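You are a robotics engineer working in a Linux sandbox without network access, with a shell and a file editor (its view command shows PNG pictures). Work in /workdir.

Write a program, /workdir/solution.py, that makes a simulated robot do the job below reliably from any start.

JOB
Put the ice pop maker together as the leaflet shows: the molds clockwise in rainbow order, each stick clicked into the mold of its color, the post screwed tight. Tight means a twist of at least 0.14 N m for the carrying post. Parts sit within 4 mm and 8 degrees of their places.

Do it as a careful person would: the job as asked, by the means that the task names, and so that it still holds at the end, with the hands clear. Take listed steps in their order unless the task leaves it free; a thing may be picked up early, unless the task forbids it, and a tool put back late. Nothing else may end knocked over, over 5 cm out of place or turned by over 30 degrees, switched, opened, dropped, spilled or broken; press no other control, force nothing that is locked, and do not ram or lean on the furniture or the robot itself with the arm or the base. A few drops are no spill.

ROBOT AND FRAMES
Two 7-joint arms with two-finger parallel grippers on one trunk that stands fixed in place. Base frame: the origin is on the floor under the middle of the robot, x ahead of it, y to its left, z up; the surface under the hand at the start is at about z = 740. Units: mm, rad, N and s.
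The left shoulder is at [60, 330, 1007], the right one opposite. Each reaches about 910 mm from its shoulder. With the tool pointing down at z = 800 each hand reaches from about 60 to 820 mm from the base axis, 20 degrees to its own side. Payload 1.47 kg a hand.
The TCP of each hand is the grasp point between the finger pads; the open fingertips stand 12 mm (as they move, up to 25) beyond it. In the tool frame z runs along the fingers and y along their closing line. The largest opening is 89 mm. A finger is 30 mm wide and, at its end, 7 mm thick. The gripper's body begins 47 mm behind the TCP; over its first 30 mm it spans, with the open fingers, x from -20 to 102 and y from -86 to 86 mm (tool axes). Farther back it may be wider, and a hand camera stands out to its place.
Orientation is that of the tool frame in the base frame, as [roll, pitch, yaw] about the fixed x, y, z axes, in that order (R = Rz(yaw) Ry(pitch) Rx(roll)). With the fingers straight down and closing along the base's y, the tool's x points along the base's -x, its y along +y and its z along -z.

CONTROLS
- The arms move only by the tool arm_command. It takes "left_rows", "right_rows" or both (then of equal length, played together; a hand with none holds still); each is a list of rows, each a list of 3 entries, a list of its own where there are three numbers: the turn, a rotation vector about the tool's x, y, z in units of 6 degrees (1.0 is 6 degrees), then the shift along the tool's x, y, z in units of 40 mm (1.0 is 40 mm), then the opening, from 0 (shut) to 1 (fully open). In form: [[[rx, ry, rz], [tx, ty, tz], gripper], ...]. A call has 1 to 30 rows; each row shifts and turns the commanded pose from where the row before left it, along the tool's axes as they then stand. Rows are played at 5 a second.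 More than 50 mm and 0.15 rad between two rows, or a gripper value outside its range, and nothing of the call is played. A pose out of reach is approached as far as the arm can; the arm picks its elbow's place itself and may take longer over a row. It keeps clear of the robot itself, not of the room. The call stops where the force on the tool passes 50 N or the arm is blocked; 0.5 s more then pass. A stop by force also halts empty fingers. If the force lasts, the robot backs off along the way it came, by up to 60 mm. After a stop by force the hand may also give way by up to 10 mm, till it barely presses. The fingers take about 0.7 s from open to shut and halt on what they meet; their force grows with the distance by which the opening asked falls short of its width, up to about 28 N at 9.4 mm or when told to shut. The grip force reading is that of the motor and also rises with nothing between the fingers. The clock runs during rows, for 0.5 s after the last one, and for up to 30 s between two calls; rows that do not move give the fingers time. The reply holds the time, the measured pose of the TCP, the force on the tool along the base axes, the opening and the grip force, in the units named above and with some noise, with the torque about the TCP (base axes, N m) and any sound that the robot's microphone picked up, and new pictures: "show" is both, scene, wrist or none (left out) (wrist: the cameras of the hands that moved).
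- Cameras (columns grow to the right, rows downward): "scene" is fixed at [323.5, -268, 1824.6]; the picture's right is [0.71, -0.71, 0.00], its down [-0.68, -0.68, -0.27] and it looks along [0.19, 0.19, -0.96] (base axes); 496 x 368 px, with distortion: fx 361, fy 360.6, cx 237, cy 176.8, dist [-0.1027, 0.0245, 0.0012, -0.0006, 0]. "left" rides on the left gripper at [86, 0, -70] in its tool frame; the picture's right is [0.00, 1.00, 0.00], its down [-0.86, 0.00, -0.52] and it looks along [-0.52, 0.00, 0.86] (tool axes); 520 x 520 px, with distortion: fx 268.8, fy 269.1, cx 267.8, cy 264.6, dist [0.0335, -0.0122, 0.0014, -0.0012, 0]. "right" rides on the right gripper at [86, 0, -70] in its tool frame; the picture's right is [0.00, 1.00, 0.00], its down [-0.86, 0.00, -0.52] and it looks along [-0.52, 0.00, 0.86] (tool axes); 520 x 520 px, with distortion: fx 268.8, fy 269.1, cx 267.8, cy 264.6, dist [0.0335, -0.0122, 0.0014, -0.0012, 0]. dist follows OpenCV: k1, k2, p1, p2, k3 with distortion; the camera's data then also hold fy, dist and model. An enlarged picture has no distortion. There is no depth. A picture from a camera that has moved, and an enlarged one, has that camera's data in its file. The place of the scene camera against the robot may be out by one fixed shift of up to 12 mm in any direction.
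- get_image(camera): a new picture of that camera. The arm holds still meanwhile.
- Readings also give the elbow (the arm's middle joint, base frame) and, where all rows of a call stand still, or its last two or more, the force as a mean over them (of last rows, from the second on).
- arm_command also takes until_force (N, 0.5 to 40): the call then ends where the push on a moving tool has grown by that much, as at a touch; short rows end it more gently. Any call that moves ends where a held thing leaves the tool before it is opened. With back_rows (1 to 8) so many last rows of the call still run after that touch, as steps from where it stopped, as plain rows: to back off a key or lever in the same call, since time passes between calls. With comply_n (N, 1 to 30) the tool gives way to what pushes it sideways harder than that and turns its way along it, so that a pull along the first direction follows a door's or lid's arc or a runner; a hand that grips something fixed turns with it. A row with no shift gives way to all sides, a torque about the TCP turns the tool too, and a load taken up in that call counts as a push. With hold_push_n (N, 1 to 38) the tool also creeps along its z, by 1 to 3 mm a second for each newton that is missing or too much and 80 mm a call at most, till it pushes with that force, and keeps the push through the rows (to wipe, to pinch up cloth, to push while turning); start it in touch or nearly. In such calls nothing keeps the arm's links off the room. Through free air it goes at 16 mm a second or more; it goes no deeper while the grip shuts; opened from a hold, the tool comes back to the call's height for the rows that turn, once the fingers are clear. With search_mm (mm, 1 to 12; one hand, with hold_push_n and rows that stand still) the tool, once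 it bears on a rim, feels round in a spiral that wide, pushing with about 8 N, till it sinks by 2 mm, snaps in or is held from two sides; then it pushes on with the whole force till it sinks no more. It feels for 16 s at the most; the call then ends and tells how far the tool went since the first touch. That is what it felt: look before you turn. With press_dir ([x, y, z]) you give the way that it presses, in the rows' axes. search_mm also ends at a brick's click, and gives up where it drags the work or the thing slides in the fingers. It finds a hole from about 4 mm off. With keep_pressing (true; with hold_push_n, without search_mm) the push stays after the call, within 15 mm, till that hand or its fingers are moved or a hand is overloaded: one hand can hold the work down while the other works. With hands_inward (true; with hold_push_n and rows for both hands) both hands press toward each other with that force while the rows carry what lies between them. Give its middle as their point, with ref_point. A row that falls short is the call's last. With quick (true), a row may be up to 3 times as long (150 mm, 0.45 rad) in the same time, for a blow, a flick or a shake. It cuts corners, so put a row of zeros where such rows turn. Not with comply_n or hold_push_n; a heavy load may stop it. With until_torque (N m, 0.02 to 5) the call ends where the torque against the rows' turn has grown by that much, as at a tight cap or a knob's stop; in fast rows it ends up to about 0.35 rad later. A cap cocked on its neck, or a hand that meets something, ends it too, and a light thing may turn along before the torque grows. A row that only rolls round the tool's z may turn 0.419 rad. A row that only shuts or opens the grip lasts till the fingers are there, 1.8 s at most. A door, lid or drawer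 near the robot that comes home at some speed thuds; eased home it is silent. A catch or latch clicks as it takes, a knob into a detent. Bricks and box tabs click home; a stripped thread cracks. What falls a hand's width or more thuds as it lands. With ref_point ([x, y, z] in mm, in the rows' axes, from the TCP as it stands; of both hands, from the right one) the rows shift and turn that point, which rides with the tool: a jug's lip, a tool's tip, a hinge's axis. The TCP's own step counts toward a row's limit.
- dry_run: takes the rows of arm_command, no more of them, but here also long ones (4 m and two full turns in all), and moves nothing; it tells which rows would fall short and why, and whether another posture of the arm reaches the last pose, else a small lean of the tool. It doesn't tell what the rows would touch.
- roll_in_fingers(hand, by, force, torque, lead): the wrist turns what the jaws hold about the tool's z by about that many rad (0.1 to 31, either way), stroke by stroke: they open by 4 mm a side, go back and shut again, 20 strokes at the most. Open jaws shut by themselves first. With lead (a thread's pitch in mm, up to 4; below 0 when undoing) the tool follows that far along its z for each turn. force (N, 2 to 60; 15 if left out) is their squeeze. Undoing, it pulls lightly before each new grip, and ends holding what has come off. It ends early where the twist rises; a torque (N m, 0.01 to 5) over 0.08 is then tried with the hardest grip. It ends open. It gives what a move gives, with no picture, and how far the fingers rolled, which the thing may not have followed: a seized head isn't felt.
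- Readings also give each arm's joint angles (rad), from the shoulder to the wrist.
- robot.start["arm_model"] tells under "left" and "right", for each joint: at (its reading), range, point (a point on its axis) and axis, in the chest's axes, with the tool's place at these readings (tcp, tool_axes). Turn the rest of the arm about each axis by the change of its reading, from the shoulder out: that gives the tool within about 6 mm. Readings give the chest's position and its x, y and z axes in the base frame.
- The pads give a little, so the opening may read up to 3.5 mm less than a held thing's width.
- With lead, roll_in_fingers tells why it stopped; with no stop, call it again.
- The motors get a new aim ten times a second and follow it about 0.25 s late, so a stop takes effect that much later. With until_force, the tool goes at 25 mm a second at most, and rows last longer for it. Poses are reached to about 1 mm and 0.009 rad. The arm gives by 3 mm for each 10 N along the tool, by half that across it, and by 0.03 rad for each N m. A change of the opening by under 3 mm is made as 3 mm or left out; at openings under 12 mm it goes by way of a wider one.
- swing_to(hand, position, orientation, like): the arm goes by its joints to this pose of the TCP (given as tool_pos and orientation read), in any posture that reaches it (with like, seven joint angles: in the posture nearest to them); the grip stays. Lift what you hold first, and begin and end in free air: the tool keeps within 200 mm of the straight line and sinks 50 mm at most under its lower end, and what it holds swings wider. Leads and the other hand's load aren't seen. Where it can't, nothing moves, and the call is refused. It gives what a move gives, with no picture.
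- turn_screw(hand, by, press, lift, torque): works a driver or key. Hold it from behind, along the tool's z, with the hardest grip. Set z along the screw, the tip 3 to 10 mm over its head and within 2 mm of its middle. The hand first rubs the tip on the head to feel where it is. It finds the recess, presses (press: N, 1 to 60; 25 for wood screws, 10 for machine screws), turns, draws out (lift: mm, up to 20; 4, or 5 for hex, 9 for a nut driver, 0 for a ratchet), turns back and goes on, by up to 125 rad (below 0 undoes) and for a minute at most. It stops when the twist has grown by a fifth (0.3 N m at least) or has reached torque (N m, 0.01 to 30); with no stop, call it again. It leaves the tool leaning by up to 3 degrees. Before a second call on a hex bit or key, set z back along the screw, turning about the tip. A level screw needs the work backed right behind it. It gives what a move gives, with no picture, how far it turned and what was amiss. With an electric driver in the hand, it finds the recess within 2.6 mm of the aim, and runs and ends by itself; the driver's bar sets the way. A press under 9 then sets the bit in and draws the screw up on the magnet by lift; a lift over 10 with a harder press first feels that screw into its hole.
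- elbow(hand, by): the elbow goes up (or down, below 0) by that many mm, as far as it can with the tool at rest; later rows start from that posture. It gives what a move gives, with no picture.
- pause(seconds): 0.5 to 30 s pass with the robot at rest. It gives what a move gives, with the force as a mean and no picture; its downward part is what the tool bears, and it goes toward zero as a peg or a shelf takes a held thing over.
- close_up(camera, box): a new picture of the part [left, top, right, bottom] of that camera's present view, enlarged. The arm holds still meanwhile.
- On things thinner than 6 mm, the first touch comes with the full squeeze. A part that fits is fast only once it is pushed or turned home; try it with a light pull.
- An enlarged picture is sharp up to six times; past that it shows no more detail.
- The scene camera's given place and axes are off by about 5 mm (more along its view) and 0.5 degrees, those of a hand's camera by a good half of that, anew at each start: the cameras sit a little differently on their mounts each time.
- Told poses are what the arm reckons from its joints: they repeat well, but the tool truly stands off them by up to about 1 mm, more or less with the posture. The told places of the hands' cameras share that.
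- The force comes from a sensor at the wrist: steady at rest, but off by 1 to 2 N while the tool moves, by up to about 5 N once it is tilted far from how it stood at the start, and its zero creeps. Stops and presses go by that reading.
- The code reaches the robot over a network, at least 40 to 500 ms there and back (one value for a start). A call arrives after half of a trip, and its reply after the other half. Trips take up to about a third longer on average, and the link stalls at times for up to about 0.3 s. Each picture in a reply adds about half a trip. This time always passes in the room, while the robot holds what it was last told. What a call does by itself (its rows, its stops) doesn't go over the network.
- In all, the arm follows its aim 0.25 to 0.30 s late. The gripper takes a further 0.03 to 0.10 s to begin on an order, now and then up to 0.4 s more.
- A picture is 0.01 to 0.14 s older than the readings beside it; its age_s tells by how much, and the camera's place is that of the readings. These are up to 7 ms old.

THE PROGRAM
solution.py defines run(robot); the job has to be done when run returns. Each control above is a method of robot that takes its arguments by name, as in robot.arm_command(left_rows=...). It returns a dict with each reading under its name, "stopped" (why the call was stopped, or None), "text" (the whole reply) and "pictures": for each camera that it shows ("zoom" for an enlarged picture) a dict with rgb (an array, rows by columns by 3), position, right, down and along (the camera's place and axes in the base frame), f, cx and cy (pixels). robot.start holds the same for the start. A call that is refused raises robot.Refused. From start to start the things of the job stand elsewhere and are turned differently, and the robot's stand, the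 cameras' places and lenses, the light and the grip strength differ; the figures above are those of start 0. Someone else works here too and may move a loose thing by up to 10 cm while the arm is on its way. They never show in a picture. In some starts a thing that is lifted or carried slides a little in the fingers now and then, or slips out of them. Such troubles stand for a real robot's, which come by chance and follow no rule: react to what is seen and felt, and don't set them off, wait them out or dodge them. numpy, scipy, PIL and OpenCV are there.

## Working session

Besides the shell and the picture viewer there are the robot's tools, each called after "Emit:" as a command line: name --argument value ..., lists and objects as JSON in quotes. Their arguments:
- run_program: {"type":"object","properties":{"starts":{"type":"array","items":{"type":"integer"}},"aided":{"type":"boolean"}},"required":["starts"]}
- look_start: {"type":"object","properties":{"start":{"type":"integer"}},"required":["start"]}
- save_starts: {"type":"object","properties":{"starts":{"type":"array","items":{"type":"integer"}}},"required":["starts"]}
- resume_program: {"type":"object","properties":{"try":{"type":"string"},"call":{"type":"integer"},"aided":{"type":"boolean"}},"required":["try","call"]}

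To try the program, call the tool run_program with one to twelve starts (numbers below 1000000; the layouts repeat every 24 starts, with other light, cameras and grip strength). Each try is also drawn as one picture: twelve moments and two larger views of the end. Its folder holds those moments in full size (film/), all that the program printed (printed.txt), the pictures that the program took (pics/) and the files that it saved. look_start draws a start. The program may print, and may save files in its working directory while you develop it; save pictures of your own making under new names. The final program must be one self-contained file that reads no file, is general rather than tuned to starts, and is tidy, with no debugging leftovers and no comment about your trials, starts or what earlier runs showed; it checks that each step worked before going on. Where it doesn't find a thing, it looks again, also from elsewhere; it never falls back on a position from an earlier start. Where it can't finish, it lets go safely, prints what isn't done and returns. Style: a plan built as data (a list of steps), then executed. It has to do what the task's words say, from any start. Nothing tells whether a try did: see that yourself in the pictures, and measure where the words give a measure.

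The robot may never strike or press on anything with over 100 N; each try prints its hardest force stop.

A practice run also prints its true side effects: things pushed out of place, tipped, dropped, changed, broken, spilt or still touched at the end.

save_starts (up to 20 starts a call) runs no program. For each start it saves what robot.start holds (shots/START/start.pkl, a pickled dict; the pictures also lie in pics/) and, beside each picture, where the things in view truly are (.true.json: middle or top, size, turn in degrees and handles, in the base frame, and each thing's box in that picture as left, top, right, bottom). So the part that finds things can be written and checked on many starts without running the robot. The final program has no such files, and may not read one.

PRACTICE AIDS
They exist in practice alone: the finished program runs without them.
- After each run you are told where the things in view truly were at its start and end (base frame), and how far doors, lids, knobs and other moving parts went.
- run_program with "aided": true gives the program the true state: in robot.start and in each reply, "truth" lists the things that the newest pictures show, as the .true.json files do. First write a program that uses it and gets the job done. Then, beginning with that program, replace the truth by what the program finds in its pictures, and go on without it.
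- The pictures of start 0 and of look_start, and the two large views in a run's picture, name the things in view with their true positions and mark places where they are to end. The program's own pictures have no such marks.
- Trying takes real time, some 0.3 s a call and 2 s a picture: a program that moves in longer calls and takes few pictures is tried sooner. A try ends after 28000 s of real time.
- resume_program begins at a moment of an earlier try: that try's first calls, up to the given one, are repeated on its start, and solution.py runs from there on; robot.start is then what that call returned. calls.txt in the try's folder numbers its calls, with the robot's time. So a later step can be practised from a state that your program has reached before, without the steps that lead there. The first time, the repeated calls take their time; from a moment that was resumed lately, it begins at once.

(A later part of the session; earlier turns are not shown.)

```bash
cd /workdir && cat dev/src/00_head.py dev/src/10_robot.py
```

```text
"""Puts the ice pop maker together in the leaflet's order: post, molds, sticks.

Known shapes are fitted to the hand cameras' pictures to find every part. A part that lies is
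picked from above and passed to the other hand, which takes it by its top and sets it in.
Lengths are in mm, angles in rad and forces in N; poses are 4 x 4 matrices.
"""
import itertools

import cv2
import numpy as np
from scipy.spatial.transform import Rotation as Rot

HANDS = ('left', 'right')
RAINBOW = ('red', 'orange', 'yellow', 'green', 'blue')
TABLE_Z, TABLE_EDGE = 740.0, 290.0
UP = np.array([0.0, 0.0, 1.0])


class Trouble(Exception):
    """A step did not go as it should."""


# ---------------------------------------------------------------- poses and boxes

def pose(R=None, t=(0, 0, 0)):
    T = np.eye(4)
    T[:3, 3] = t
    if R is not None:
        T[:3, :3] = R
    return T


def shift(x=0.0, y=0.0, z=0.0):
    return pose(t=(x, y, z))


def turn(axis, angle):
    """A pure rotation about 'x', 'y' or 'z'."""
    T, (i, j) = np.eye(4), {'x': (1, 2), 'y': (2, 0), 'z': (0, 1)}[axis]
    T[i, i] = T[j, j] = np.cos(angle)
    T[j, i] = np.sin(angle)
    T[i, j] = -T[j, i]
    return T


def placed(T, points):
    return np.asarray(points) @ T[:3, :3].T + T[:3, 3]


def unit(v):
    return np.asarray(v, float) / np.linalg.norm(v, axis=-1, keepdims=True)


def frame(z, x, t=(0, 0, 0)):
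    """The pose with this z axis and an x axis as near to the given one as can be."""
    z = unit(z)
    y = unit(np.cross(z, x))
    return pose(np.column_stack([np.cross(y, z), y, z]), t)


def yaw_of(T):
    return np.arctan2(T[1, 0], T[0, 0])


def apart(A, B):
    """Distance and angle between two poses."""
    cos = (np.trace(A[:3, :3].T @ B[:3, :3]) - 1) / 2
    return np.linalg.norm(A[:3, 3] - B[:3, 3]), np.arccos(np.clip(cos, -1, 1))


def between(A, B, share):
    """The pose that lies this share of the straight way from A to B."""
    spin = Rot.from_matrix(A[:3, :3].T @ B[:3, :3]).as_rotvec()
    return pose(A[:3, :3] @ Rot.from_rotvec(share * spin).as_matrix(), A[:3, 3] + share * (B - A)[:3, 3])


def joined(lists):
    return list(itertools.chain.from_iterable(lists))


inv = np.linalg.inv
DOWN = turn('y', np.pi)


class Boxes:
    """Oriented boxes: poses (..., n, 4, 4) and half sizes (n, 3)."""

    def __init__(self, poses=(), halves=()):
        self.halves = np.reshape(halves, (-1, 3)).astype(float)
        self.poses = np.asarray(poses, float) if len(self.halves) else np.zeros((0, 4, 4))

    @staticmethod
    def spanning(*spans):
        """Boxes along the axes, each given as (x0, x1, y0, y1, z0, z1)."""
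        ends = np.reshape(spans, (-1, 3, 2))
        return Boxes([pose(t=e.mean(1)) for e in ends], np.abs(ends[..., 1] - ends[..., 0]) / 2)

    def __add__(self, other):
        return Boxes(np.concatenate([self.poses, other.poses], -3), np.vstack([self.halves, other.halves]))

    def at(self, T):
        """The boxes carried by one pose, or by each of many."""
        return Boxes(np.asarray(T)[..., None, :, :] @ self.poses, self.halves)

    def grown(self, margin):
        return Boxes(self.poses, np.maximum(self.halves + margin, 0.1))

    def gap(self, other, enough=30.0):
        """For each placing of these boxes the gap to the other ones, at most `enough`."""
        A = self.poses.reshape(-1, len(self.halves), 4, 4)
        gaps = np.full(len(A), float(enough))
        for B, b in zip(other.poses, other.halves):
            centres = (A[..., :3, 3] - B[:3, 3]) @ B[:3, :3]
            rough = np.linalg.norm(np.maximum(np.abs(centres) - b, 0), axis=-1)
            i, j = np.nonzero(rough - np.linalg.norm(self.halves, axis=1) < enough)
            if not len(i):
                continue
            t, a, edges = centres[i, j], self.halves[j], A[i, j, :3, :3].transpose(0, 2, 1) @ B[:3, :3]
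            mixed = np.cross(edges[:, :, None], np.eye(3)).reshape(-1, 9, 3)
            axes = np.concatenate([edges, np.broadcast_to(np.eye(3), edges.shape), mixed], 1)
            size = np.linalg.norm(axes, axis=2)
            room = (np.abs(axes @ t[..., None]) - np.abs(axes @ edges.transpose(0, 2, 1)) @ a[..., None])[..., 0]
            room = np.where(size > 1e-3, (room - np.abs(axes) @ b) / np.maximum(size, 1e-3), -1e3)
            np.minimum.at(gaps, i, room.max(1))
        return gaps

    def hide(self, eye, points):
        """Which points are behind a box, seen from the eye."""
        if len(points) > 4000:
            return np.concatenate([self.hide(eye, some) for some in np.array_split(points, len(points) // 2000)])
        R, t = self.poses[:, :3, :3], self.poses[:, :3, 3]
        origin = (eye - t)[:, None] @ R
        rays = (points - eye) @ R + 1e-9
        a, b = (-self.halves[:, None] - origin) / rays, (self.halves[:, None] - origin) / rays
        enter, leave = np.minimum(a, b).max(2), np.maximum(a, b).min(2)
        return ((enter < leave) & (enter < 1) & (leave > 0)).any(0)


def disc(radius, z0, z1, count=4):
    """Crossed boxes that together cover a disc."""
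    half = np.pi / 2 / count
    slab = Boxes.spanning((-radius, radius, -radius * np.tan(half), radius * np.tan(half), z0, z1))
    return sum((slab.at(turn('z', 2 * half * k)) for k in range(count)), Boxes())


# ---------------------------------------------------------------- the robot's shape and reach

FULL_GAP = 89.0
CAMERA = frame((-0.517, 0, 0.856), (0, 1, 0), (86, 0, -70))


def tip_reach(gap):
    """How far the fingertips stand beyond the TCP at this opening."""
    return np.sqrt(55 ** 2 - (gap / 2 - 9) ** 2) - 30


def finger_boxes(gap):
    y, tip = gap / 2, tip_reach(gap)
    finger = Boxes.spanning((-16, 16, y, y + 7, tip - 41, tip), (-8, 8, y, y + 13, tip - 41, tip - 10),
                            (-15, 15, y + 1, y + 15.5, -47, tip - 40))
    finger += Boxes([shift(0, y + 20, tip - 54) @ turn('x', -0.8)], [(10, 15, 7)])
    knuckle = np.interp(gap, (0, 18, 44, 89), (51, 60, 70, 86)), np.interp(gap, (0, 18, 44, 89), (-35, -36, -43, -50))
    finger += Boxes.spanning((-7, 7, y + 20, knuckle[0], -85, knuckle[1]))
    return finger + finger.at(turn('z', np.pi))


BODY = (Boxes.spanning((-21, 27, -56, 56, -82, -44), (-34, 36, -52, 52, -150, -82), (-40, 40, -46, 46, -190, -150),
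                       (-58, -30, -24, 24, -120, -81))
        + Boxes([CAMERA @ shift(z=-13), shift(60, 0, -108) @ turn('y', -0.58)], [(15, 15, 14), (30, 5, 5)]))


def gripper_boxes(gap):
    return finger_boxes(gap) + BODY


def own_screens(gap):
    """The parts of a gripper that are in its own camera's way."""
    return (finger_boxes(gap) + Boxes(BODY.poses[:2], BODY.halves[:2])).grown(1.5)


def axis_turns(axis, angles):
    """Rotation matrices about one axis for an array of angles."""
    k = np.array([[0, -axis[2], axis[1]], [axis[2], 0, -axis[0]], [-axis[1], axis[0], 0]])
    a = angles[:, None, None]
    return np.eye(3) + np.sin(a) * k + (1 - np.cos(a)) * (k @ k)


# The arm with its upper arm upright, its forearm level and its tool down: for each box the last joint
# that moves it, and its span from the shoulder (ahead, outward, up).
SQUARE = (0, 0, 0, np.pi / 2, 0, np.pi / 2, 0)
LINKS = ((1, (-50, 50, -135, 48, -50, 200)), (2, (-45, 100, -55, 62, 195, 340)), (3, (10, 115, 45, 122, 250, 350)),
         (3, (70, 178, 45, 122, 300, 413)), (3, (95, 280, -45, 50, 326, 415)), (4, (255, 436, 30, 100, 330, 411)),
         (5, (353, 513, -62, 62, 329, 412)), (5, (429, 513, -42, 42, 270, 330)))


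class Chain:
    """Kinematics of one arm, from the model that the robot tells."""

    def __init__(self, start, hand):
        model = start['arm_model'][hand]
        chest = pose(np.array(start['chest axes'], float).T, start['chest position'])
        self.zero = np.array(model['at'], float)
        self.low, self.high = np.array(model['range'], float).T
        self.points = placed(chest, model['point'])
        self.axes = np.array([unit(chest[:3, :3] @ a) for a in model['axis']])
        self.tool = chest @ frame(model['tool_axes'][2], model['tool_axes'][0], model['tcp'])
        self.shoulder = self.points[1]
        outward = np.sign(self.shoulder[1])
        spans = np.array([span for _, span in LINKS]) * (1, 1, outward, outward, 1, 1)
        square = Boxes.spanning(*spans).at(pose(chest[:3, :3], self.shoulder))
        self.movers = [joint for joint, _ in LINKS]
        self.shape = Boxes(inv(self.moves(SQUARE)[0, self.movers]) @ square.poses, square.halves)

    def moves(self, q):
        """For postures (n, 7): how the link after each joint is moved from where the model tells it."""
        q = np.atleast_2d(q)
        T = np.tile(np.eye(4), (len(q), 7, 1, 1))
        for i, (point, axis) in enumerate(zip(self.points, self.axes)):
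            T[:, i, :3, :3] = axis_turns(axis, q[:, i] - self.zero[i])
            T[:, i, :3, 3] = point - T[:, i, :3, :3] @ point
            if i:
                T[:, i] = T[:, i - 1] @ T[:, i]
        return T

    def forward(self, q):
        """For postures (n, 7): the tool's poses, a point on each joint's axis, and these axes."""
        T = self.moves(q)
        points, axes = ((T[..., :3, :3] @ vectors[..., None])[..., 0] for vectors in (self.points, self.axes))
        return T[:, 6] @ self.tool, points + T[..., :3, 3], axes

    def solve(self, T, swivel):
        """Postures with the given third joint angle, and whether they reach the poses with room to spare."""
        p, z = T[:, :3, 3], T[:, :3, 2]
        wrist = p - 240 * z - self.shoulder
        q = np.tile([0, 0.2, swivel, 1.5, 0, 1.2, 0], (len(T), 1))
        q[:, 0] = np.arctan2(wrist[:, 1], wrist[:, 0]) * np.sign(self.axes[0, 2]) - 0.7 * swivel
        free = [0, 1, 3, 4, 5]
        for _ in range(16):
            tool, points, axes = self.forward(q)
            miss = np.hstack([p - tool[:, :3, 3], 250 * (z - tool[:, :3, 2])])
            J = np.concatenate([np.cross(axes, tool[:, None, :3, 3] - points),
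                                250 * np.cross(axes, tool[:, None, :3, 2])], 2)[:, free]
            step = np.linalg.solve(J @ J.transpose(0, 2, 1) + 200 * np.eye(5), J @ miss[..., None])[..., 0]
            q[:, free] += step / np.maximum(1, np.abs(step).max(1, keepdims=True) / 0.4)
            q[:, 3] = np.clip(q[:, 3], 0.4, 2.9)
        tool, _, axes = self.forward(q)
        x, wanted = tool[:, :3, 0], T[:, :3, 0]
        q[:, 6] = np.arctan2((np.cross(x, wanted) * axes[:, 6]).sum(1), (x * wanted).sum(1))
        ok = (np.linalg.norm(p - tool[:, :3, 3], axis=1) < 1.5) & (np.linalg.norm(z - tool[:, :3, 2], axis=1) < 0.01)
        ok &= ((q > self.low + 0.12) & (q < self.high - 0.12)).all(1) & (q[:, 3] > 0.62) & (q[:, 3] < 2.7)
        return q, ok & (np.abs(q[:, 4]) < 1.7) & (q[:, 5] > 0.3)

    def inverse(self, T):
        """Elbow-up postures for poses; the elbow swings aside only where the wrist's roll needs it."""
        T = np.reshape(T, (-1, 4, 4))
        q, ok = self.solve(T, 0.0)
        for swivel in (0.4, -0.4, 0.8, -0.8):
            again = np.nonzero(~ok & (np.abs(q[:, 6]) > 2.8))[0]
            if len(again):
                other, good = self.solve(T[again], swivel)
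                q[again[good]], ok[again[good]] = other[good], True
        return q, ok

    def links(self, q):
        """Boxes round the arm's links, for postures (n, 7)."""
        return Boxes(self.moves(q)[:, self.movers] @ self.shape.poses, self.shape.halves)
```

```bash
cd /workdir && cat dev/src/40_motion.py
```

```text
# ---------------------------------------------------------------- moving and looking

# Waypoints beside a pose: how far up, how far back toward the shoulder, and how far the tool leans away from it.
DETOURS = ((60, 0, 0), (135, 0, 0), (210, 0, 0), (135, 40, 0), (60, 70, 0), (170, 100, 0), (135, 0, 0.5), (200, 0, 0.7))
STEPS_PER_RAD = (18, 18, 12, 14, 8, 8, 4)  # how finely a way is checked, for each joint


class Thing:
    """A thing of the job. Its pose is None while it is not known; its seat is its place in the stand's frame."""

    def __init__(self, name, shape, cue):
        self.name, self.shape, self.cue = name, shape, cue
        self.pose = self.seat = None
        self.seated = self.done = False

    @property
    def boxes(self):
        return self.shape.boxes.at(self.pose)

    @property
    def points(self):
        return placed(self.pose, self.shape.points[::5])


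class Hand:
    """An arm's state. While it holds a thing, `grip` is the tool's pose in that thing's frame."""

    def __init__(self, start, name):
        self.name, self.side = name, 1 if name == 'left' else -1
        self.chain, self.eye = Chain(start, name), Eye()
        self.held = self.grip = self.width = self.other = None
        self.opening = FULL_GAP
        self.read(start)

    @property
    def rest(self):
        """Where the hand waits; with a load it stays lower and farther in from the table's edge."""
        x, y, z = (470, 325, 1010) if self.held else (330, 350, 1080)
        return shift(x, self.side * y, z) @ turn('z', np.pi) @ DOWN

    def read(self, reply):
        def reading(key):
            return np.array(reply[f'{self.name}_{key}'], float)
        self.pose = pose(Rot.from_euler('xyz', reading('orientation')).as_matrix(), reading('tool_pos'))
        self.joints, self.gap = reading('joint angles'), float(reading('finger_gap'))
        self.force = reading('force')
        if self.held:
            self.held.pose = self.pose @ inv(self.grip)

    def tool_boxes(self):
        """The gripper and its load, in the tool's frame."""
        return gripper_boxes(self.gap) + (self.held.shape.boxes.at(inv(self.grip)) if self.held else Boxes())

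    def arm_boxes(self):
        links = self.chain.links(self.joints)
        return Boxes(links.poses[0], links.halves) + gripper_boxes(self.gap).at(self.pose)

    def boxes_at(self, T, gripper=gripper_boxes(FULL_GAP)):
        """The room that the arm takes with its tool at a pose, with a margin."""
        links = self.chain.links(self.chain.inverse(T)[0])
        return (Boxes(links.poses[0], links.halves) + gripper.at(T)).grown(30)


class Bench:
    """The robot at its table: what is known to stand there, and how to move and look among it."""

    def __init__(self, robot):
        self.robot = robot
        self.hands = self.left, self.right = [Hand(robot.start, name) for name in HANDS]
        self.left.other, self.right.other = self.right, self.left
        self.stand, self.post = Thing('stand', STAND, 'white'), Thing('post', POST, 'dark')
        self.molds = [Thing(f'{color} mold', MOLD, color) for color in RAINBOW]
        self.sticks = [Thing(f'{color} stick', STICK, color) for color in RAINBOW]
        self.parts = [self.post] + self.molds + self.sticks
        self.post.seat = shift(z=BOSS_TOP + 74)
        for mold, stick, pocket in zip(self.molds, self.sticks, POCKETS):
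            mold.seat = pocket @ shift(z=POCKET_FLOOR + 40)
            stick.seat = mold.seat @ STICK_IN_MOLD
        self.table = Boxes.spanning((270, 1300, -900, 900, TABLE_Z - 100, TABLE_Z))
        # Till the room is seen, the arms keep high over the table and close in on the right.
        self.walls = Boxes.spanning((270, 1300, -900, 900, TABLE_Z, TABLE_Z + 140),
                                    (740, 1300, -900, 900, TABLE_Z, 1010), (-500, 1300, -1500, -495, 0, 2000))
        self.plates = self.troughs = self.pegs = self.leaflet = self.cloth = Boxes()
        self.snaps = 0

    def call(self, control, **arguments):
        reply = getattr(self.robot, control)(**arguments)
        for hand in self.hands:
            if f'{hand.name}_tool_pos' in reply:
                hand.read(reply)
        self.snaps += 'snap' in reply['text'].partition('heard:')[2].partition('\n')[0]
        return reply

    def clutter(self, *but):
        """All that stands up from the table, but for the given things."""
        things = [t.boxes for t in [self.stand] + self.parts if t.pose is not None and t not in but]
        return sum(things, self.troughs + self.pegs + self.leaflet)

    def riders(self):
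        return [part for part in self.parts if part.seated]

    def obstacles(self, *but):
        return self.clutter(*but) + self.table + self.plates + self.cloth

    def screens(self, thing):
        return self.clutter(thing).grown(-0.5)

    def gaps(self, hand, q):
        """For postures of an arm, its gaps to the walls, to the things and to the other arm, which counts as nearer."""
        tool, links = hand.tool_boxes().at(hand.chain.forward(q)[0]), hand.chain.links(q)
        things, arm = self.obstacles(hand.held), hand.other.arm_boxes()
        return np.array([(tool + links).gap(self.walls), tool.gap(things), links.gap(things),
                         tool.gap(arm, 45) - 15, links.gap(arm, 60) - 30])

    def room(self, hand, q):
        return self.gaps(hand, q).min()

    def ways(self, hand, T, goal):
        """Lists of postures that lead to the goal, the short ones first."""
        def postures(poses):
            q, ok = hand.chain.inverse(np.array(poses))
            return [[posture] for posture in q[ok]]

        def beside(P):
            inward = unit((hand.chain.shoulder - P[:3, 3]) * (1, 1, 0))
            return [pose(Rot.from_rotvec(lean * np.cross(UP, inward)).as_matrix() @ P[:3, :3],
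                         P[:3, 3] + UP * up + inward * back) for up, back, lean in DETOURS] + [P @ shift(z=-80)]
        firsts, lasts = postures(beside(hand.pose) + [hand.rest]), postures(beside(T) + [shift(z=80) @ hand.rest])
        middles = [a + b for a in firsts + [[]] for b in lasts + [[]]]
        middles += [[q, np.r_[q[:6], goal[6]]] for q, in firsts] + [[np.r_[q[:6], hand.joints[6]], q] for q, in lasts]
        ways = [[hand.joints] + middle + [goal] for middle in middles]
        return sorted(ways, key=lambda way: np.abs(np.diff(way, axis=0)).max(1).sum() + 0.4 * len(way))

    def is_clear(self, hand, way):
        """Whether a way keeps its distance; near its ends it may be as tight as these are."""
        q = np.vstack([np.linspace(a, b, int(np.abs(b - a) @ STEPS_PER_RAD) + 2) for a, b in zip(way, way[1:])])
        gaps, tool = self.gaps(hand, q), hand.chain.forward(q)[0][:, :3, 3]
        needed = np.min([gaps[:, [k]] - 2 + 0.1 * np.linalg.norm(tool - tool[k], axis=1) for k in (0, -1)], axis=0)
        return (gaps > np.minimum(needed, 18)).all()

    def swing(self, hand, goal):
        """Goes by the joints to a posture, in stages where the tool would stray or sink, or one swing is refused."""
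        tool = hand.chain.forward(np.linspace(hand.joints, goal, 9))[0]
        path, middle = tool[:, :3, 3], (hand.joints + goal) / 2
        stray = np.linalg.norm(path - np.linspace(path[0], path[-1], 9), axis=1).max()
        if stray < 160 and path[:, 2].min() > min(path[0, 2], path[-1, 2]) - 35:
            try:
                reply = self.call('swing_to', hand=hand.name, position=path[-1].tolist(), like=goal.tolist(),
                                  orientation=Rot.from_matrix(tool[-1, :3, :3]).as_euler('xyz').tolist())
            except self.robot.Refused:
                if np.abs(goal - hand.joints).max() < 0.8:
                    raise
            else:
                if reply['stopped']:
                    raise Trouble(f"the {hand.name} arm was stopped: {reply['stopped']}")
                return
        self.swing(hand, middle)
        self.swing(hand, goal)

    def travel(self, hand, T):
        """Takes the hand through free air to a pose. Tells whether there was a way."""
        goals, ok = hand.chain.inverse(T)
        ways = self.ways(hand, T, goals[0]) if ok[0] and hand.chain.links(goals).gap(self.walls)[0] > 15 else ()
        for way in itertools.islice((way[1:] for way in ways if self.is_clear(hand, [hand.joints] + way[1:])), 4):
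            try:
                for q in way:
                    self.swing(hand, q)
                return True
            except self.robot.Refused:
                continue
        return False

    def go(self, hand, T):
        if not self.travel(hand, T):
            raise Trouble(f'there is no clear way for the {hand.name} hand')

    def withdraw(self, hand):
        """Takes the hand to its rest, and tells whether there was a way."""
        return apart(hand.pose, hand.rest)[0] < 20 or self.travel(hand, hand.rest)

    def park(self, hand):
        """Takes the hand to its rest; the other one makes way if need be."""
        if not self.withdraw(hand):
            if hand.other.held is not self.stand:
                self.withdraw(hand.other)
            self.go(hand, hand.rest)

    def glide(self, hand, T, stride=30.0, still=0, **options):
        """Moves the tool in a straight line, by at most `stride` mm a row, with some still rows after it."""
        step = inv(hand.pose) @ T
        distance, angle = apart(hand.pose, T)
        count = int(np.clip(np.ceil(max(distance / stride, angle / 0.1)), 1, 30 - still))
        spin = Rot.from_matrix(step[:3, :3]).as_rotvec() / count
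        rows = [[(spin / np.radians(6)).tolist(), (Rot.from_rotvec(-k * spin).apply(step[:3, 3]) / count / 40).tolist()]
                for k in range(count)]
        return self.play(hand, rows + [[[0, 0, 0], [0, 0, 0]]] * still, **options)

    def back_off(self, hand, distance, **options):
        """Draws the hand back along its fingers, as far as the walls leave room for the arm."""
        poses = hand.pose @ np.array([shift(z=-back) for back in np.linspace(0, distance, 6)])
        gaps = hand.chain.links(hand.chain.solve(poses, hand.joints[2])[0]).gap(self.walls)
        self.glide(hand, poses[gaps > min(gaps[0] - 2, 10)][-1], 18, **options)

    def play(self, hand, rows, **options):
        rows = [row + [hand.opening / FULL_GAP] for row in rows]
        return self.call('arm_command', **{f'{hand.name}_rows': rows}, **options)

    def set_fingers(self, hand, opening):
        hand.opening = float(np.clip(opening, 0, FULL_GAP))
        return self.play(hand, [[[0, 0, 0], [0, 0, 0]]] * 2)

    def look(self, hand, focus=None):
        """A picture of the hand's camera; with points to focus on, an enlarged one of these."""
        if focus is None:
            picture = self.call('get_image', camera=hand.name)['pictures'][hand.name]
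        else:
            lens = self.robot.start['pictures'][hand.name]
            seen = placed(inv(hand.pose @ CAMERA), focus)
            pixels = (lens['cx'], lens['cy']) + lens['f'] * seen[:, :2] / np.maximum(seen[:, 2:], 30)
            full = len(lens['rgb'])
            size = int(np.clip(np.ptp(pixels, axis=0).max() + 40, full / 4, full))
            corner = np.clip((pixels.min(0) + pixels.max(0) - size) / 2, 0, full - size).astype(int).tolist()
            box = corner + [c + size for c in corner]
            picture = self.call('close_up', camera=hand.name, box=box)['pictures']['zoom']
        return View(picture, hand.eye, own_screens(hand.gap).at(hand.pose) + hand.other.arm_boxes().grown(1.5))

    def find_view(self, hand, points, distance, earlier, screens, aims=None, rolled=0.15, spread=0.75):
        """Takes the camera to where it adds most to the earlier views of the points. Tells whether it got anywhere.

        New lines of sight count up to the angle `spread`, and so do new rolls of the camera, by the share `rolled`."""
        if not hand.held and hand.gap < FULL_GAP - 15 and self.room(hand, hand.joints) > 25:
            self.set_fingers(hand, FULL_GAP)
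        rays = [-UP] + [(turn('z', a) @ turn('y', tilt))[:3, :3] @ -UP
                        for tilt in np.arange(0.35, spread, 0.35) for a in np.arange(8) * np.pi / 4]
        spots = [frame(ray, (1, 0, 0), aim - distance * ray) for aim in aims or [points.mean(0)] for ray in rays]
        rolls = np.array([turn('z', a) @ turn('x', -0.12) for a in np.arange(8) * np.pi / 4])
        cameras = (np.array(spots)[:, None] @ rolls).reshape(-1, 4, 4)
        tools = cameras @ inv(CAMERA)
        q, ok = hand.chain.inverse(tools)
        if not ok.any():
            return False
        in_view = np.repeat([~screens.hide(spot[:3, 3], points) for spot in spots], len(rolls), axis=0)[ok]
        cameras, tools, q = cameras[ok], tools[ok], q[ok]
        seen = (points - cameras[:, None, :3, 3]) @ cameras[:, :3, :3]
        in_view &= np.abs(seen[..., :2]).max(2) < 0.85 * seen[..., 2]
        in_view &= np.linalg.norm(seen, axis=2) < 1.45 * distance
        in_view &= ~own_screens(hand.gap).at(inv(CAMERA)).hide(np.zeros(3), seen.reshape(-1, 3)).reshape(in_view.shape)
        sights = unit(points - cameras[:, None, :3, 3])
        worth = np.full(in_view.shape, 2.0)
        for view in earlier:
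            angles = np.linalg.norm(sights - unit(points - view.pose[:3, 3]), axis=2)
            roll = np.linalg.norm(cameras[:, :3, 0] - view.pose[:3, 0], axis=1)[:, None]
            new = (1 - rolled) * np.minimum(angles / spread, 1) + rolled * roll / 2
            worth = np.where(view.shows(points, screens), np.minimum(worth, new), worth)
        gain = (worth * in_view).mean(1)
        for k in np.argsort(0.06 * np.abs(q - hand.joints).max(1) - gain / gain.max(initial=1e-6))[:80]:
            roomy = self.room(hand, q[k]) > 22 and hand.tool_boxes().at(tools[k]).gap(screens)[0] > 28
            if roomy and self.travel(hand, tools[k]):
                return True
        return False

    def go_to_view(self, hand, points, distance, *more):
        if not any(self.find_view(hand, points, distance + extra, *more) for extra in (0, 70, -40)):
            raise Trouble(f'the {hand.name} camera cannot get a view')
```

```bash
cd /workdir && cat dev/src/50_finding.py dev/src/20_shapes.py
```

```text
# ---------------------------------------------------------------- finding the things

POOR, FAIR, GOOD = 0.27, 0.36, 0.6  # grades of a fit's support
ARM_LEEWAY = (1, 1, 1, 0.001, 0.001, 0.002)
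STAND_LEEWAY = (10, 10, 0.001, 1e-5, 1e-5, 0.2)
SLIPS = ([shift(x, 0, z) @ turn('y', a) for x, z in ((0, 0), (9, 0), (-9, 0), (0, 9))
          for a in (0, 0.15, -0.15, 0.35, -0.35, 0.6, -0.6)] + [turn(axis, a) for axis in 'xz' for a in (0.35, -0.35)])


def fifths(T):
    """The five poses in which the empty stand looks the same."""
    return [T @ turn('z', k * 2 * np.pi / 5) for k in range(5)]


class Finder(Bench):
    """Finds the things and keeps track of them."""

    def __init__(self, robot):
        super().__init__(robot)
        self.overviews = []

    def scan(self, hand, count):
        """Pictures of the hand's half of the table, from other places than before."""
        self.park(hand.other)
        points = np.array([(x, hand.side * y, TABLE_Z + 20) for x in range(390, 920, 65) for y in range(-30, 570, 65)])
        aims = [np.array([x, hand.side * y, TABLE_Z]) for x in (500, 720) for y in (130, 380)]
        for _ in range(count):
            self.go_to_view(hand, points, 400, self.overviews, self.troughs + self.leaflet, aims)
            self.overviews = self.overviews[-7:] + [self.look(hand)]
        return self.overviews[-count:]

    def adjust_camera(self, hand):
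        """Learns from views of the stand how the camera sits and what white is to it."""
        stand, views = self.stand, []
        self.park(hand.other)
        ring = placed(stand.pose, circle(95, 20, 12))
        for distance in (330, 260, 330, 260, 290):
            if self.find_view(hand, ring, distance, views, Boxes(), rolled=0.7):
                views.append(self.look(hand, ring))
        if len(views) < 3:
            raise Trouble(f'the {hand.name} camera cannot get round the stand')
        middle = placed(stand.pose, circle(30, POCKET_FLOOR))
        hand.eye.white = np.mean([np.median(sample(v.tint, v.project(middle)[0][None])[0], 0) for v in views], 0)
        for view in views + self.overviews:
            view.cues.clear()
        screens = self.screens(stand)
        _, T = find_stand(views, screens)
        T = refine(views, STAND, 'white', T, screens, (6, 4, 3, 2, 1.5), ON_TABLE, eye=hand.eye)
        if support(views, STAND, 'white', T, screens) < 0.5:
            hand.eye.mount = np.eye(4)
            raise Trouble('the stand is not seen clearly')
        self.note_stand(max(fifths(T), key=lambda S: S[0, 1]))

    def find_furniture(self, views):
        """Notes the walls, the boards, the leaflet and the cloth. Gives the boards' poses and the poorest support."""
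        far, right = find_table(views)
        (rack_score, rack), (board_score, board) = find_boards(views, Boxes())
        leaflet_score, leaflet = find_leaflet(views, self.stand.boxes.grown(6), far, right)
        self.plates = BOARD.boxes.at(rack) + BOARD.boxes.at(board)
        self.troughs, self.pegs, self.leaflet = TROUGHS.at(rack), PEGS.at(board), LEAFLET.boxes.at(leaflet)
        self.cloth = find_cloth(views, self.leaflet)
        return rack, board, min(rack_score, board_score, leaflet_score), far, right

    def survey(self):
        """Finds the stand, the furniture and the loose parts."""
        views = joined(self.scan(hand, 4) for hand in self.hands)
        score, T = find_stand(views, Boxes())
        if score < 0.2:
            raise Trouble('the stand is not to be seen')
        self.note_stand(T)
        for hand in self.hands[::-1]:
            self.adjust_camera(hand)
        rack, board, score, far, right = self.find_furniture(views)
        if score < POOR:
            views += joined(self.scan(hand, 3) for hand in self.hands)
            rack, board, score, far, right = self.find_furniture(views)
        self.walls = Boxes.spanning((far, far + 100, -900, 900, 0, 2000), (-500, 1300, right - 100, right, 0, 2000))
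        for part in self.molds + self.sticks + [self.post]:
            self.seek(part, views, (rack if part in self.sticks else board)[:3, 3], 300)

    def note_stand(self, T):
        """Notes where the stand is; it is flat on the table, however a hand that holds it may give."""
        self.stand.pose = T = shift(*T[:2, 3], TABLE_Z) @ turn('z', yaw_of(T))
        for hand in self.hands:
            if hand.held is self.stand:
                hand.grip = inv(T) @ hand.pose
        for part in self.riders():
            part.pose = T @ part.seat

    def seek(self, part, views, near, within):
        """Seeks a loose part in the views and notes its pose if it is found."""
        screens = self.screens(part)
        if part is self.post:
            score, T = find_post(views, screens, near, within)
        else:
            mates = [t.boxes for t in self.parts if t.cue == part.cue and t is not part and t.pose is not None]
            backdrop = sum(mates, self.leaflet + self.cloth.grown(-8))
            score, T = search(views, part.shape, part.cue, screens, backdrop, near, within)
        if score > FAIR:
            part.pose = T
        return score > FAIR

    def shown(self, thing, view):
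        """How well a view bears out the pose that is noted for a thing."""
        return support([view], thing.shape, thing.cue, thing.pose, self.screens(thing), 2.0)

    def notice_changes(self, view):
        """Follows the loose parts that should be in plain sight, but have been moved."""
        for part in self.parts:
            if part.pose is not None and not part.seated and part not in (self.left.held, self.right.held):
                if view.shows(part.points, self.screens(part)).mean() > 0.7 and self.shown(part, view) < POOR:
                    self.seek(part, [view], part.pose[:3, 3], 140)

    def rediscover(self, part):
        """Seeks a part all over the table, first on the side where it belongs."""
        hand = self.right if part in self.sticks else self.left
        for hand in (hand, hand.other):
            if self.seek(part, self.scan(hand, 3), self.stand.pose[:3, 3], 1000):
                return
        raise Trouble(f'the {part.name} is not to be seen')

    def nearer_hand(self, thing):
        return self.left if thing.pose[1, 3] > 0 else self.right

    def locate(self, part):
        """Looks at a loose part from near by till two views agree well on its pose, or three fairly."""
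        taken, views, rivals = [], [], []
        for _ in range(7):
            if part.pose is None:
                self.rediscover(part)
            hand, screens = self.nearer_hand(part), self.screens(part)
            self.park(hand.other)
            self.go_to_view(hand, part.points, 235, taken, screens)
            taken.append(self.look(hand, placed(shift(*part.pose[:3, 3]), circle(0.7 * part.shape.span, 0, 8))))
            views.append(taken[-1])
            starts = lookalikes(part.pose)[:1 if len(views) == 1 else 2 if part is self.post else 3]
            score, T = settle(views, part.shape, part.cue, starts + rivals, screens, (8, 5, 3, 2, 1.5))
            rivals = [T] if score > FAIR else []
            if rivals:
                part.pose = T
            views = [view for view in views if rivals and self.shown(part, view) > FAIR]
            if len(views) >= (2 if score > GOOD else 3):
                return views
            if score < GOOD and not self.seek(part, [self.look(hand)], part.pose[:3, 3], 160) and not rivals:
                part.pose = None
        raise Trouble(f'the {part.name} is not seen clearly')

    def follow_stand(self, views):
        """Fits the stand anew near where it was. Tells whether it is still about there.

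        Each arm is a little off in its own way, so a view by the second camera is brought into line with the first."""
        screens, last, eye = self.screens(self.stand), views[-1], None
        if last.eye is not views[0].eye:
            eye = last.eye = Eye(last.eye.mount, ARM_LEEWAY, last.eye.white)
        T = refine(views, STAND, 'white', self.stand.pose, screens, (7, 4, 3, 2, 1.5), STAND_LEEWAY, eye=eye)
        there = support(views, STAND, 'white', T, screens) > 0.4
        if there:
            self.note_stand(T)
        return there

    def likeness(self, S, views):
        """How well the colours of the molds that are in bear out a pose of the stand; a small turn counts more."""
        molds = sum(support(views, MOLD, mold.cue, S @ mold.seat, Boxes(), 4.0) for mold in self.molds if mold.seated)
        return molds - 0.01 * apart(S, self.stand.pose)[1]

    def locate_stand(self, hand):
        """Looks at the stand with an empty hand; if it was moved, finds it and tells its pockets by their molds."""
        views = []
        self.park(hand.other)
        for _ in range(5):
            ring = placed(self.stand.pose, circle(95, 30, 12))
            self.go_to_view(hand, ring, 300, views, self.clutter(self.stand, *self.parts))
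            views.append(self.look(hand, ring))
            if self.follow_stand(views):
                return views
            views = [self.look(hand)]
            score, T = find_stand(views, self.troughs + self.leaflet)
            if score > 0.25:
                self.note_stand(max(fifths(T), key=lambda S: self.likeness(S, views)))
        raise Trouble('the stand is not seen clearly')

    def measure_grip(self, hand, views):
        """Fits the held part's pose in the fingers, where it may have slid or swung. Tells whether it was seen."""
        part, pads = hand.held, hand.pose @ shift(z=tip_reach(hand.width) - 12)
        screens = self.screens(part)

        def fit(slip, leeway):
            start = pads @ slip @ inv(pads) @ part.pose
            T = refine(views, part.shape, part.cue, start, screens, (6, 4, 3, 2, 1.5, 1), leeway, pads)
            return support(views, part.shape, part.cue, T, screens), T
        score, T = fit(np.eye(4), (5, 0.8, 5, 0.03, 0.12, 0.06))
        if score < GOOD:
            fits = [fit(slip, (8, 2, 8, 0.15, 0.15, 0.15)) for slip in SLIPS]
            score, T = max([(score, T)] + [(other - 0.06, U) for other, U in fits], key=lambda found: found[0])
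        if score > FAIR:
            part.pose, hand.grip = T, inv(T) @ hand.pose
        return score > FAIR

    def place_for(self, part, views):
        """Where a part is to sit. A stick's place goes with its mold, which has some play in its pocket."""
        if part not in self.sticks:
            return self.stand.pose @ part.seat
        mold = self.molds[self.sticks.index(part)]
        screens = self.screens(mold)
        T = refine(views, MOLD, mold.cue, mold.pose, screens, (4, 3, 2, 1.5, 1), (2.5, 2.5, 0.2, 0.005, 0.005, 0.1))
        if support(views, MOLD, mold.cue, T, screens) < POOR:
            raise Trouble(f'the {mold.name} is not seen in its pocket')
        return T @ STICK_IN_MOLD

    def check_seat(self, part, views):
        """Fits a part that was set in, and tells whether it is home. The post is seated once it is on its stud."""
        place = self.stand.pose @ part.seat
        leeway = (1, 1, 4, 0.03, 0.03, 0.001) if part is self.post else (2, 2, 3, 0.04, 0.04, 0.1)
        T = refine(views, part.shape, part.cue, place, self.screens(part), (6, 4, 2, 1.5), leeway)
        distance, angle = apart(T, place)
        upright = support(views, part.shape, part.cue, T, self.screens(part)) > POOR and angle < 0.16
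        part.seated = bool(upright and distance < (10 if part is self.post else 5))
        part.pose = place if part.seated else T
        return part.seated and (T - place)[2, 3] < 4


# ---------------------------------------------------------------- the shapes of the things

def rounded(a, b, r, z):
    """The outline of a rounded rectangle with half sizes a and b, at height z."""
    angles = (np.arange(4)[:, None] + np.linspace(0, 1, 4)).ravel() * np.pi / 2
    signs = np.repeat([(1, 1), (-1, 1), (-1, -1), (1, -1)], 4, axis=0)
    xy = signs * (a - r, b - r) + r * np.column_stack([np.cos(angles), np.sin(angles)])
    return np.column_stack([xy, np.full(len(xy), z)])


def circle(r, z, count=20):
    angles = np.arange(count) * 2 * np.pi / count
    return np.column_stack([r * np.cos(angles), r * np.sin(angles), np.full(count, z)])


def tongue(root, width, thick, z0, z1, r):
    """A flat bar from z0 to a rounded end at z1; widths are half sizes."""
    side = [(root, z0)] + [(width - r + r * np.cos(a), z1 - np.sign(z1 - z0) * r * (1 - np.sin(a)))
                           for a in np.linspace(0, np.pi / 2, 4)]
    return np.array([(i * x, j * thick, z) for x, z in side for i in (1, -1) for j in (1, -1)])


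def around(a, b, z0, z1):
    return Boxes.spanning((-a, a, -b, b, z0, z1))


class Shape:
    """solids: convex bodies that make the outline; rims: (ring, +1 if brighter inside, else -1);
    boxes: the room it takes; screens: its own parts that may hide its edges; rests: the ways it can lie;
    sinks: how many of its solids are hidden when it stands in a slot of the rack."""

    def __init__(self, solids, boxes, rims=(), screens=Boxes(), rests=(), sinks=0):
        self.solids = [np.vstack(rings) for rings in solids]
        self.points = np.vstack(self.solids)
        self.boxes, self.rims, self.screens, self.sinks = boxes, rims, screens, sinks
        self.rests = [turn('x', np.radians(tilt)) @ turn('z', np.radians(spin)) for tilt, spin in rests]
        self.middle = (self.points.min(0) + self.points.max(0)) / 2
        self.span = 2 * np.linalg.norm(self.points - self.middle, axis=1).max()


POCKETS = [turn('z', -k * 2 * np.pi / 5) @ shift(y=59) for k in range(5)]
POCKET_FLOOR, POCKET_TOP, BOSS_TOP, STUD_TOP = 8.0, 34.0, 20.0, 32.0
STICK_IN_MOLD = shift(z=34.5)
POCKET_BOXES = sum((around(25.2, 16.2, POCKET_FLOOR, POCKET_TOP).at(p) for p in POCKETS), Boxes())
STAND = Shape([[circle(87, 2, 72), circle(87, POCKET_FLOOR, 72)]],
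              disc(87, 0, POCKET_FLOOR, 6) + POCKET_BOXES + around(11, 11, POCKET_FLOOR, STUD_TOP),
              rims=[(placed(p, rounded(a, b, r, POCKET_TOP - 0.3)), sign) for p in POCKETS
                    for a, b, r, sign in ((25.25, 16.25, 7, 1), (22.7, 13.7, 5.6, -1))],
              screens=POCKET_BOXES.grown(-1))
MOLD = Shape([[rounded(23, 14, 6.5, 40), rounded(20, 10.7, 5.5, -38), rounded(18.5, 9.2, 4, -40)]],
             around(23, 14, 10, 40) + around(22, 13, -15, 10) + around(21, 11.8, -40, -15),
             rims=[(rounded(20.8, 11.8, 4.5, 40), -1)],
             rests=((0, 0), (180, 0), (87.6, 0), (87.8, 90)))
STICK = Shape([[tongue(7, 7, 1.5, 0, -49.5, 6)], [rounded(19.2, 9.8, 3, -0.5), rounded(19.2, 9.8, 3, 5.5)],
               [rounded(25, 16, 8, 5.5), rounded(25.6, 16.6, 8.5, 13)], [tongue(8, 10.4, 4.7, 5.5, 49.5, 8)]],
              around(7, 1.5, -49.5, 0) + around(19.2, 9.8, -0.5, 5.5) + around(25.5, 12, 5.5, 13)
              + around(21, 16.5, 5.5, 13) + around(10, 5, 13, 49),
              rests=((90, 0), (110, 0), (70, 0), (45, 0), (0, 0), (90, 90), (120, 90), (60, 90)), sinks=2)
POST = Shape([[circle(10.7, -74), circle(10.7, -59), circle(7, -45)], [circle(6.9, -45), circle(6.9, 50)],
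              [circle(8, 50), circle(15.8, 54), circle(15.8, 69.5), circle(12.5, 74)]],
             disc(10.5, -74, -52, 2) + disc(7, -52, 52, 3) + disc(16, 52, 74, 3),
             rests=((86, 0),))
BOARD_TOP = 9.0
TROUGHS = sum((around(104, 15.7, BOARD_TOP, 69).at(shift(y=y)) for y in (50, -50)), Boxes())
PEGS = sum((around(6, 6, BOARD_TOP, 21).at(shift(80 * end, -50 * end)) for end in (1, -1)), Boxes())  # one or the other
PLATE = [rounded(120, 100, 10, 2), rounded(120, 100, 10, BOARD_TOP)]
BOARD = Shape([PLATE], around(120, 100, 0, BOARD_TOP))
RACK = Shape([PLATE], BOARD.boxes + TROUGHS, screens=TROUGHS.grown(-1),
             rims=[(rounded(100, 11.6, 0.5, 69) + (0, y, 0), -1) for y in (50, -50)])
LEAFLET = Shape([[np.array([(x, y, z) for x, z in ((0, 1), (1, 0), (142, 265), (143, 264)) for y in (-210, 210)])]],
                Boxes([turn('y', 0.492) @ shift(40, 0, 150)], [(40, 210, 150)])
                + Boxes.spanning((0, 195, -210, 210, 0, 4)))
```

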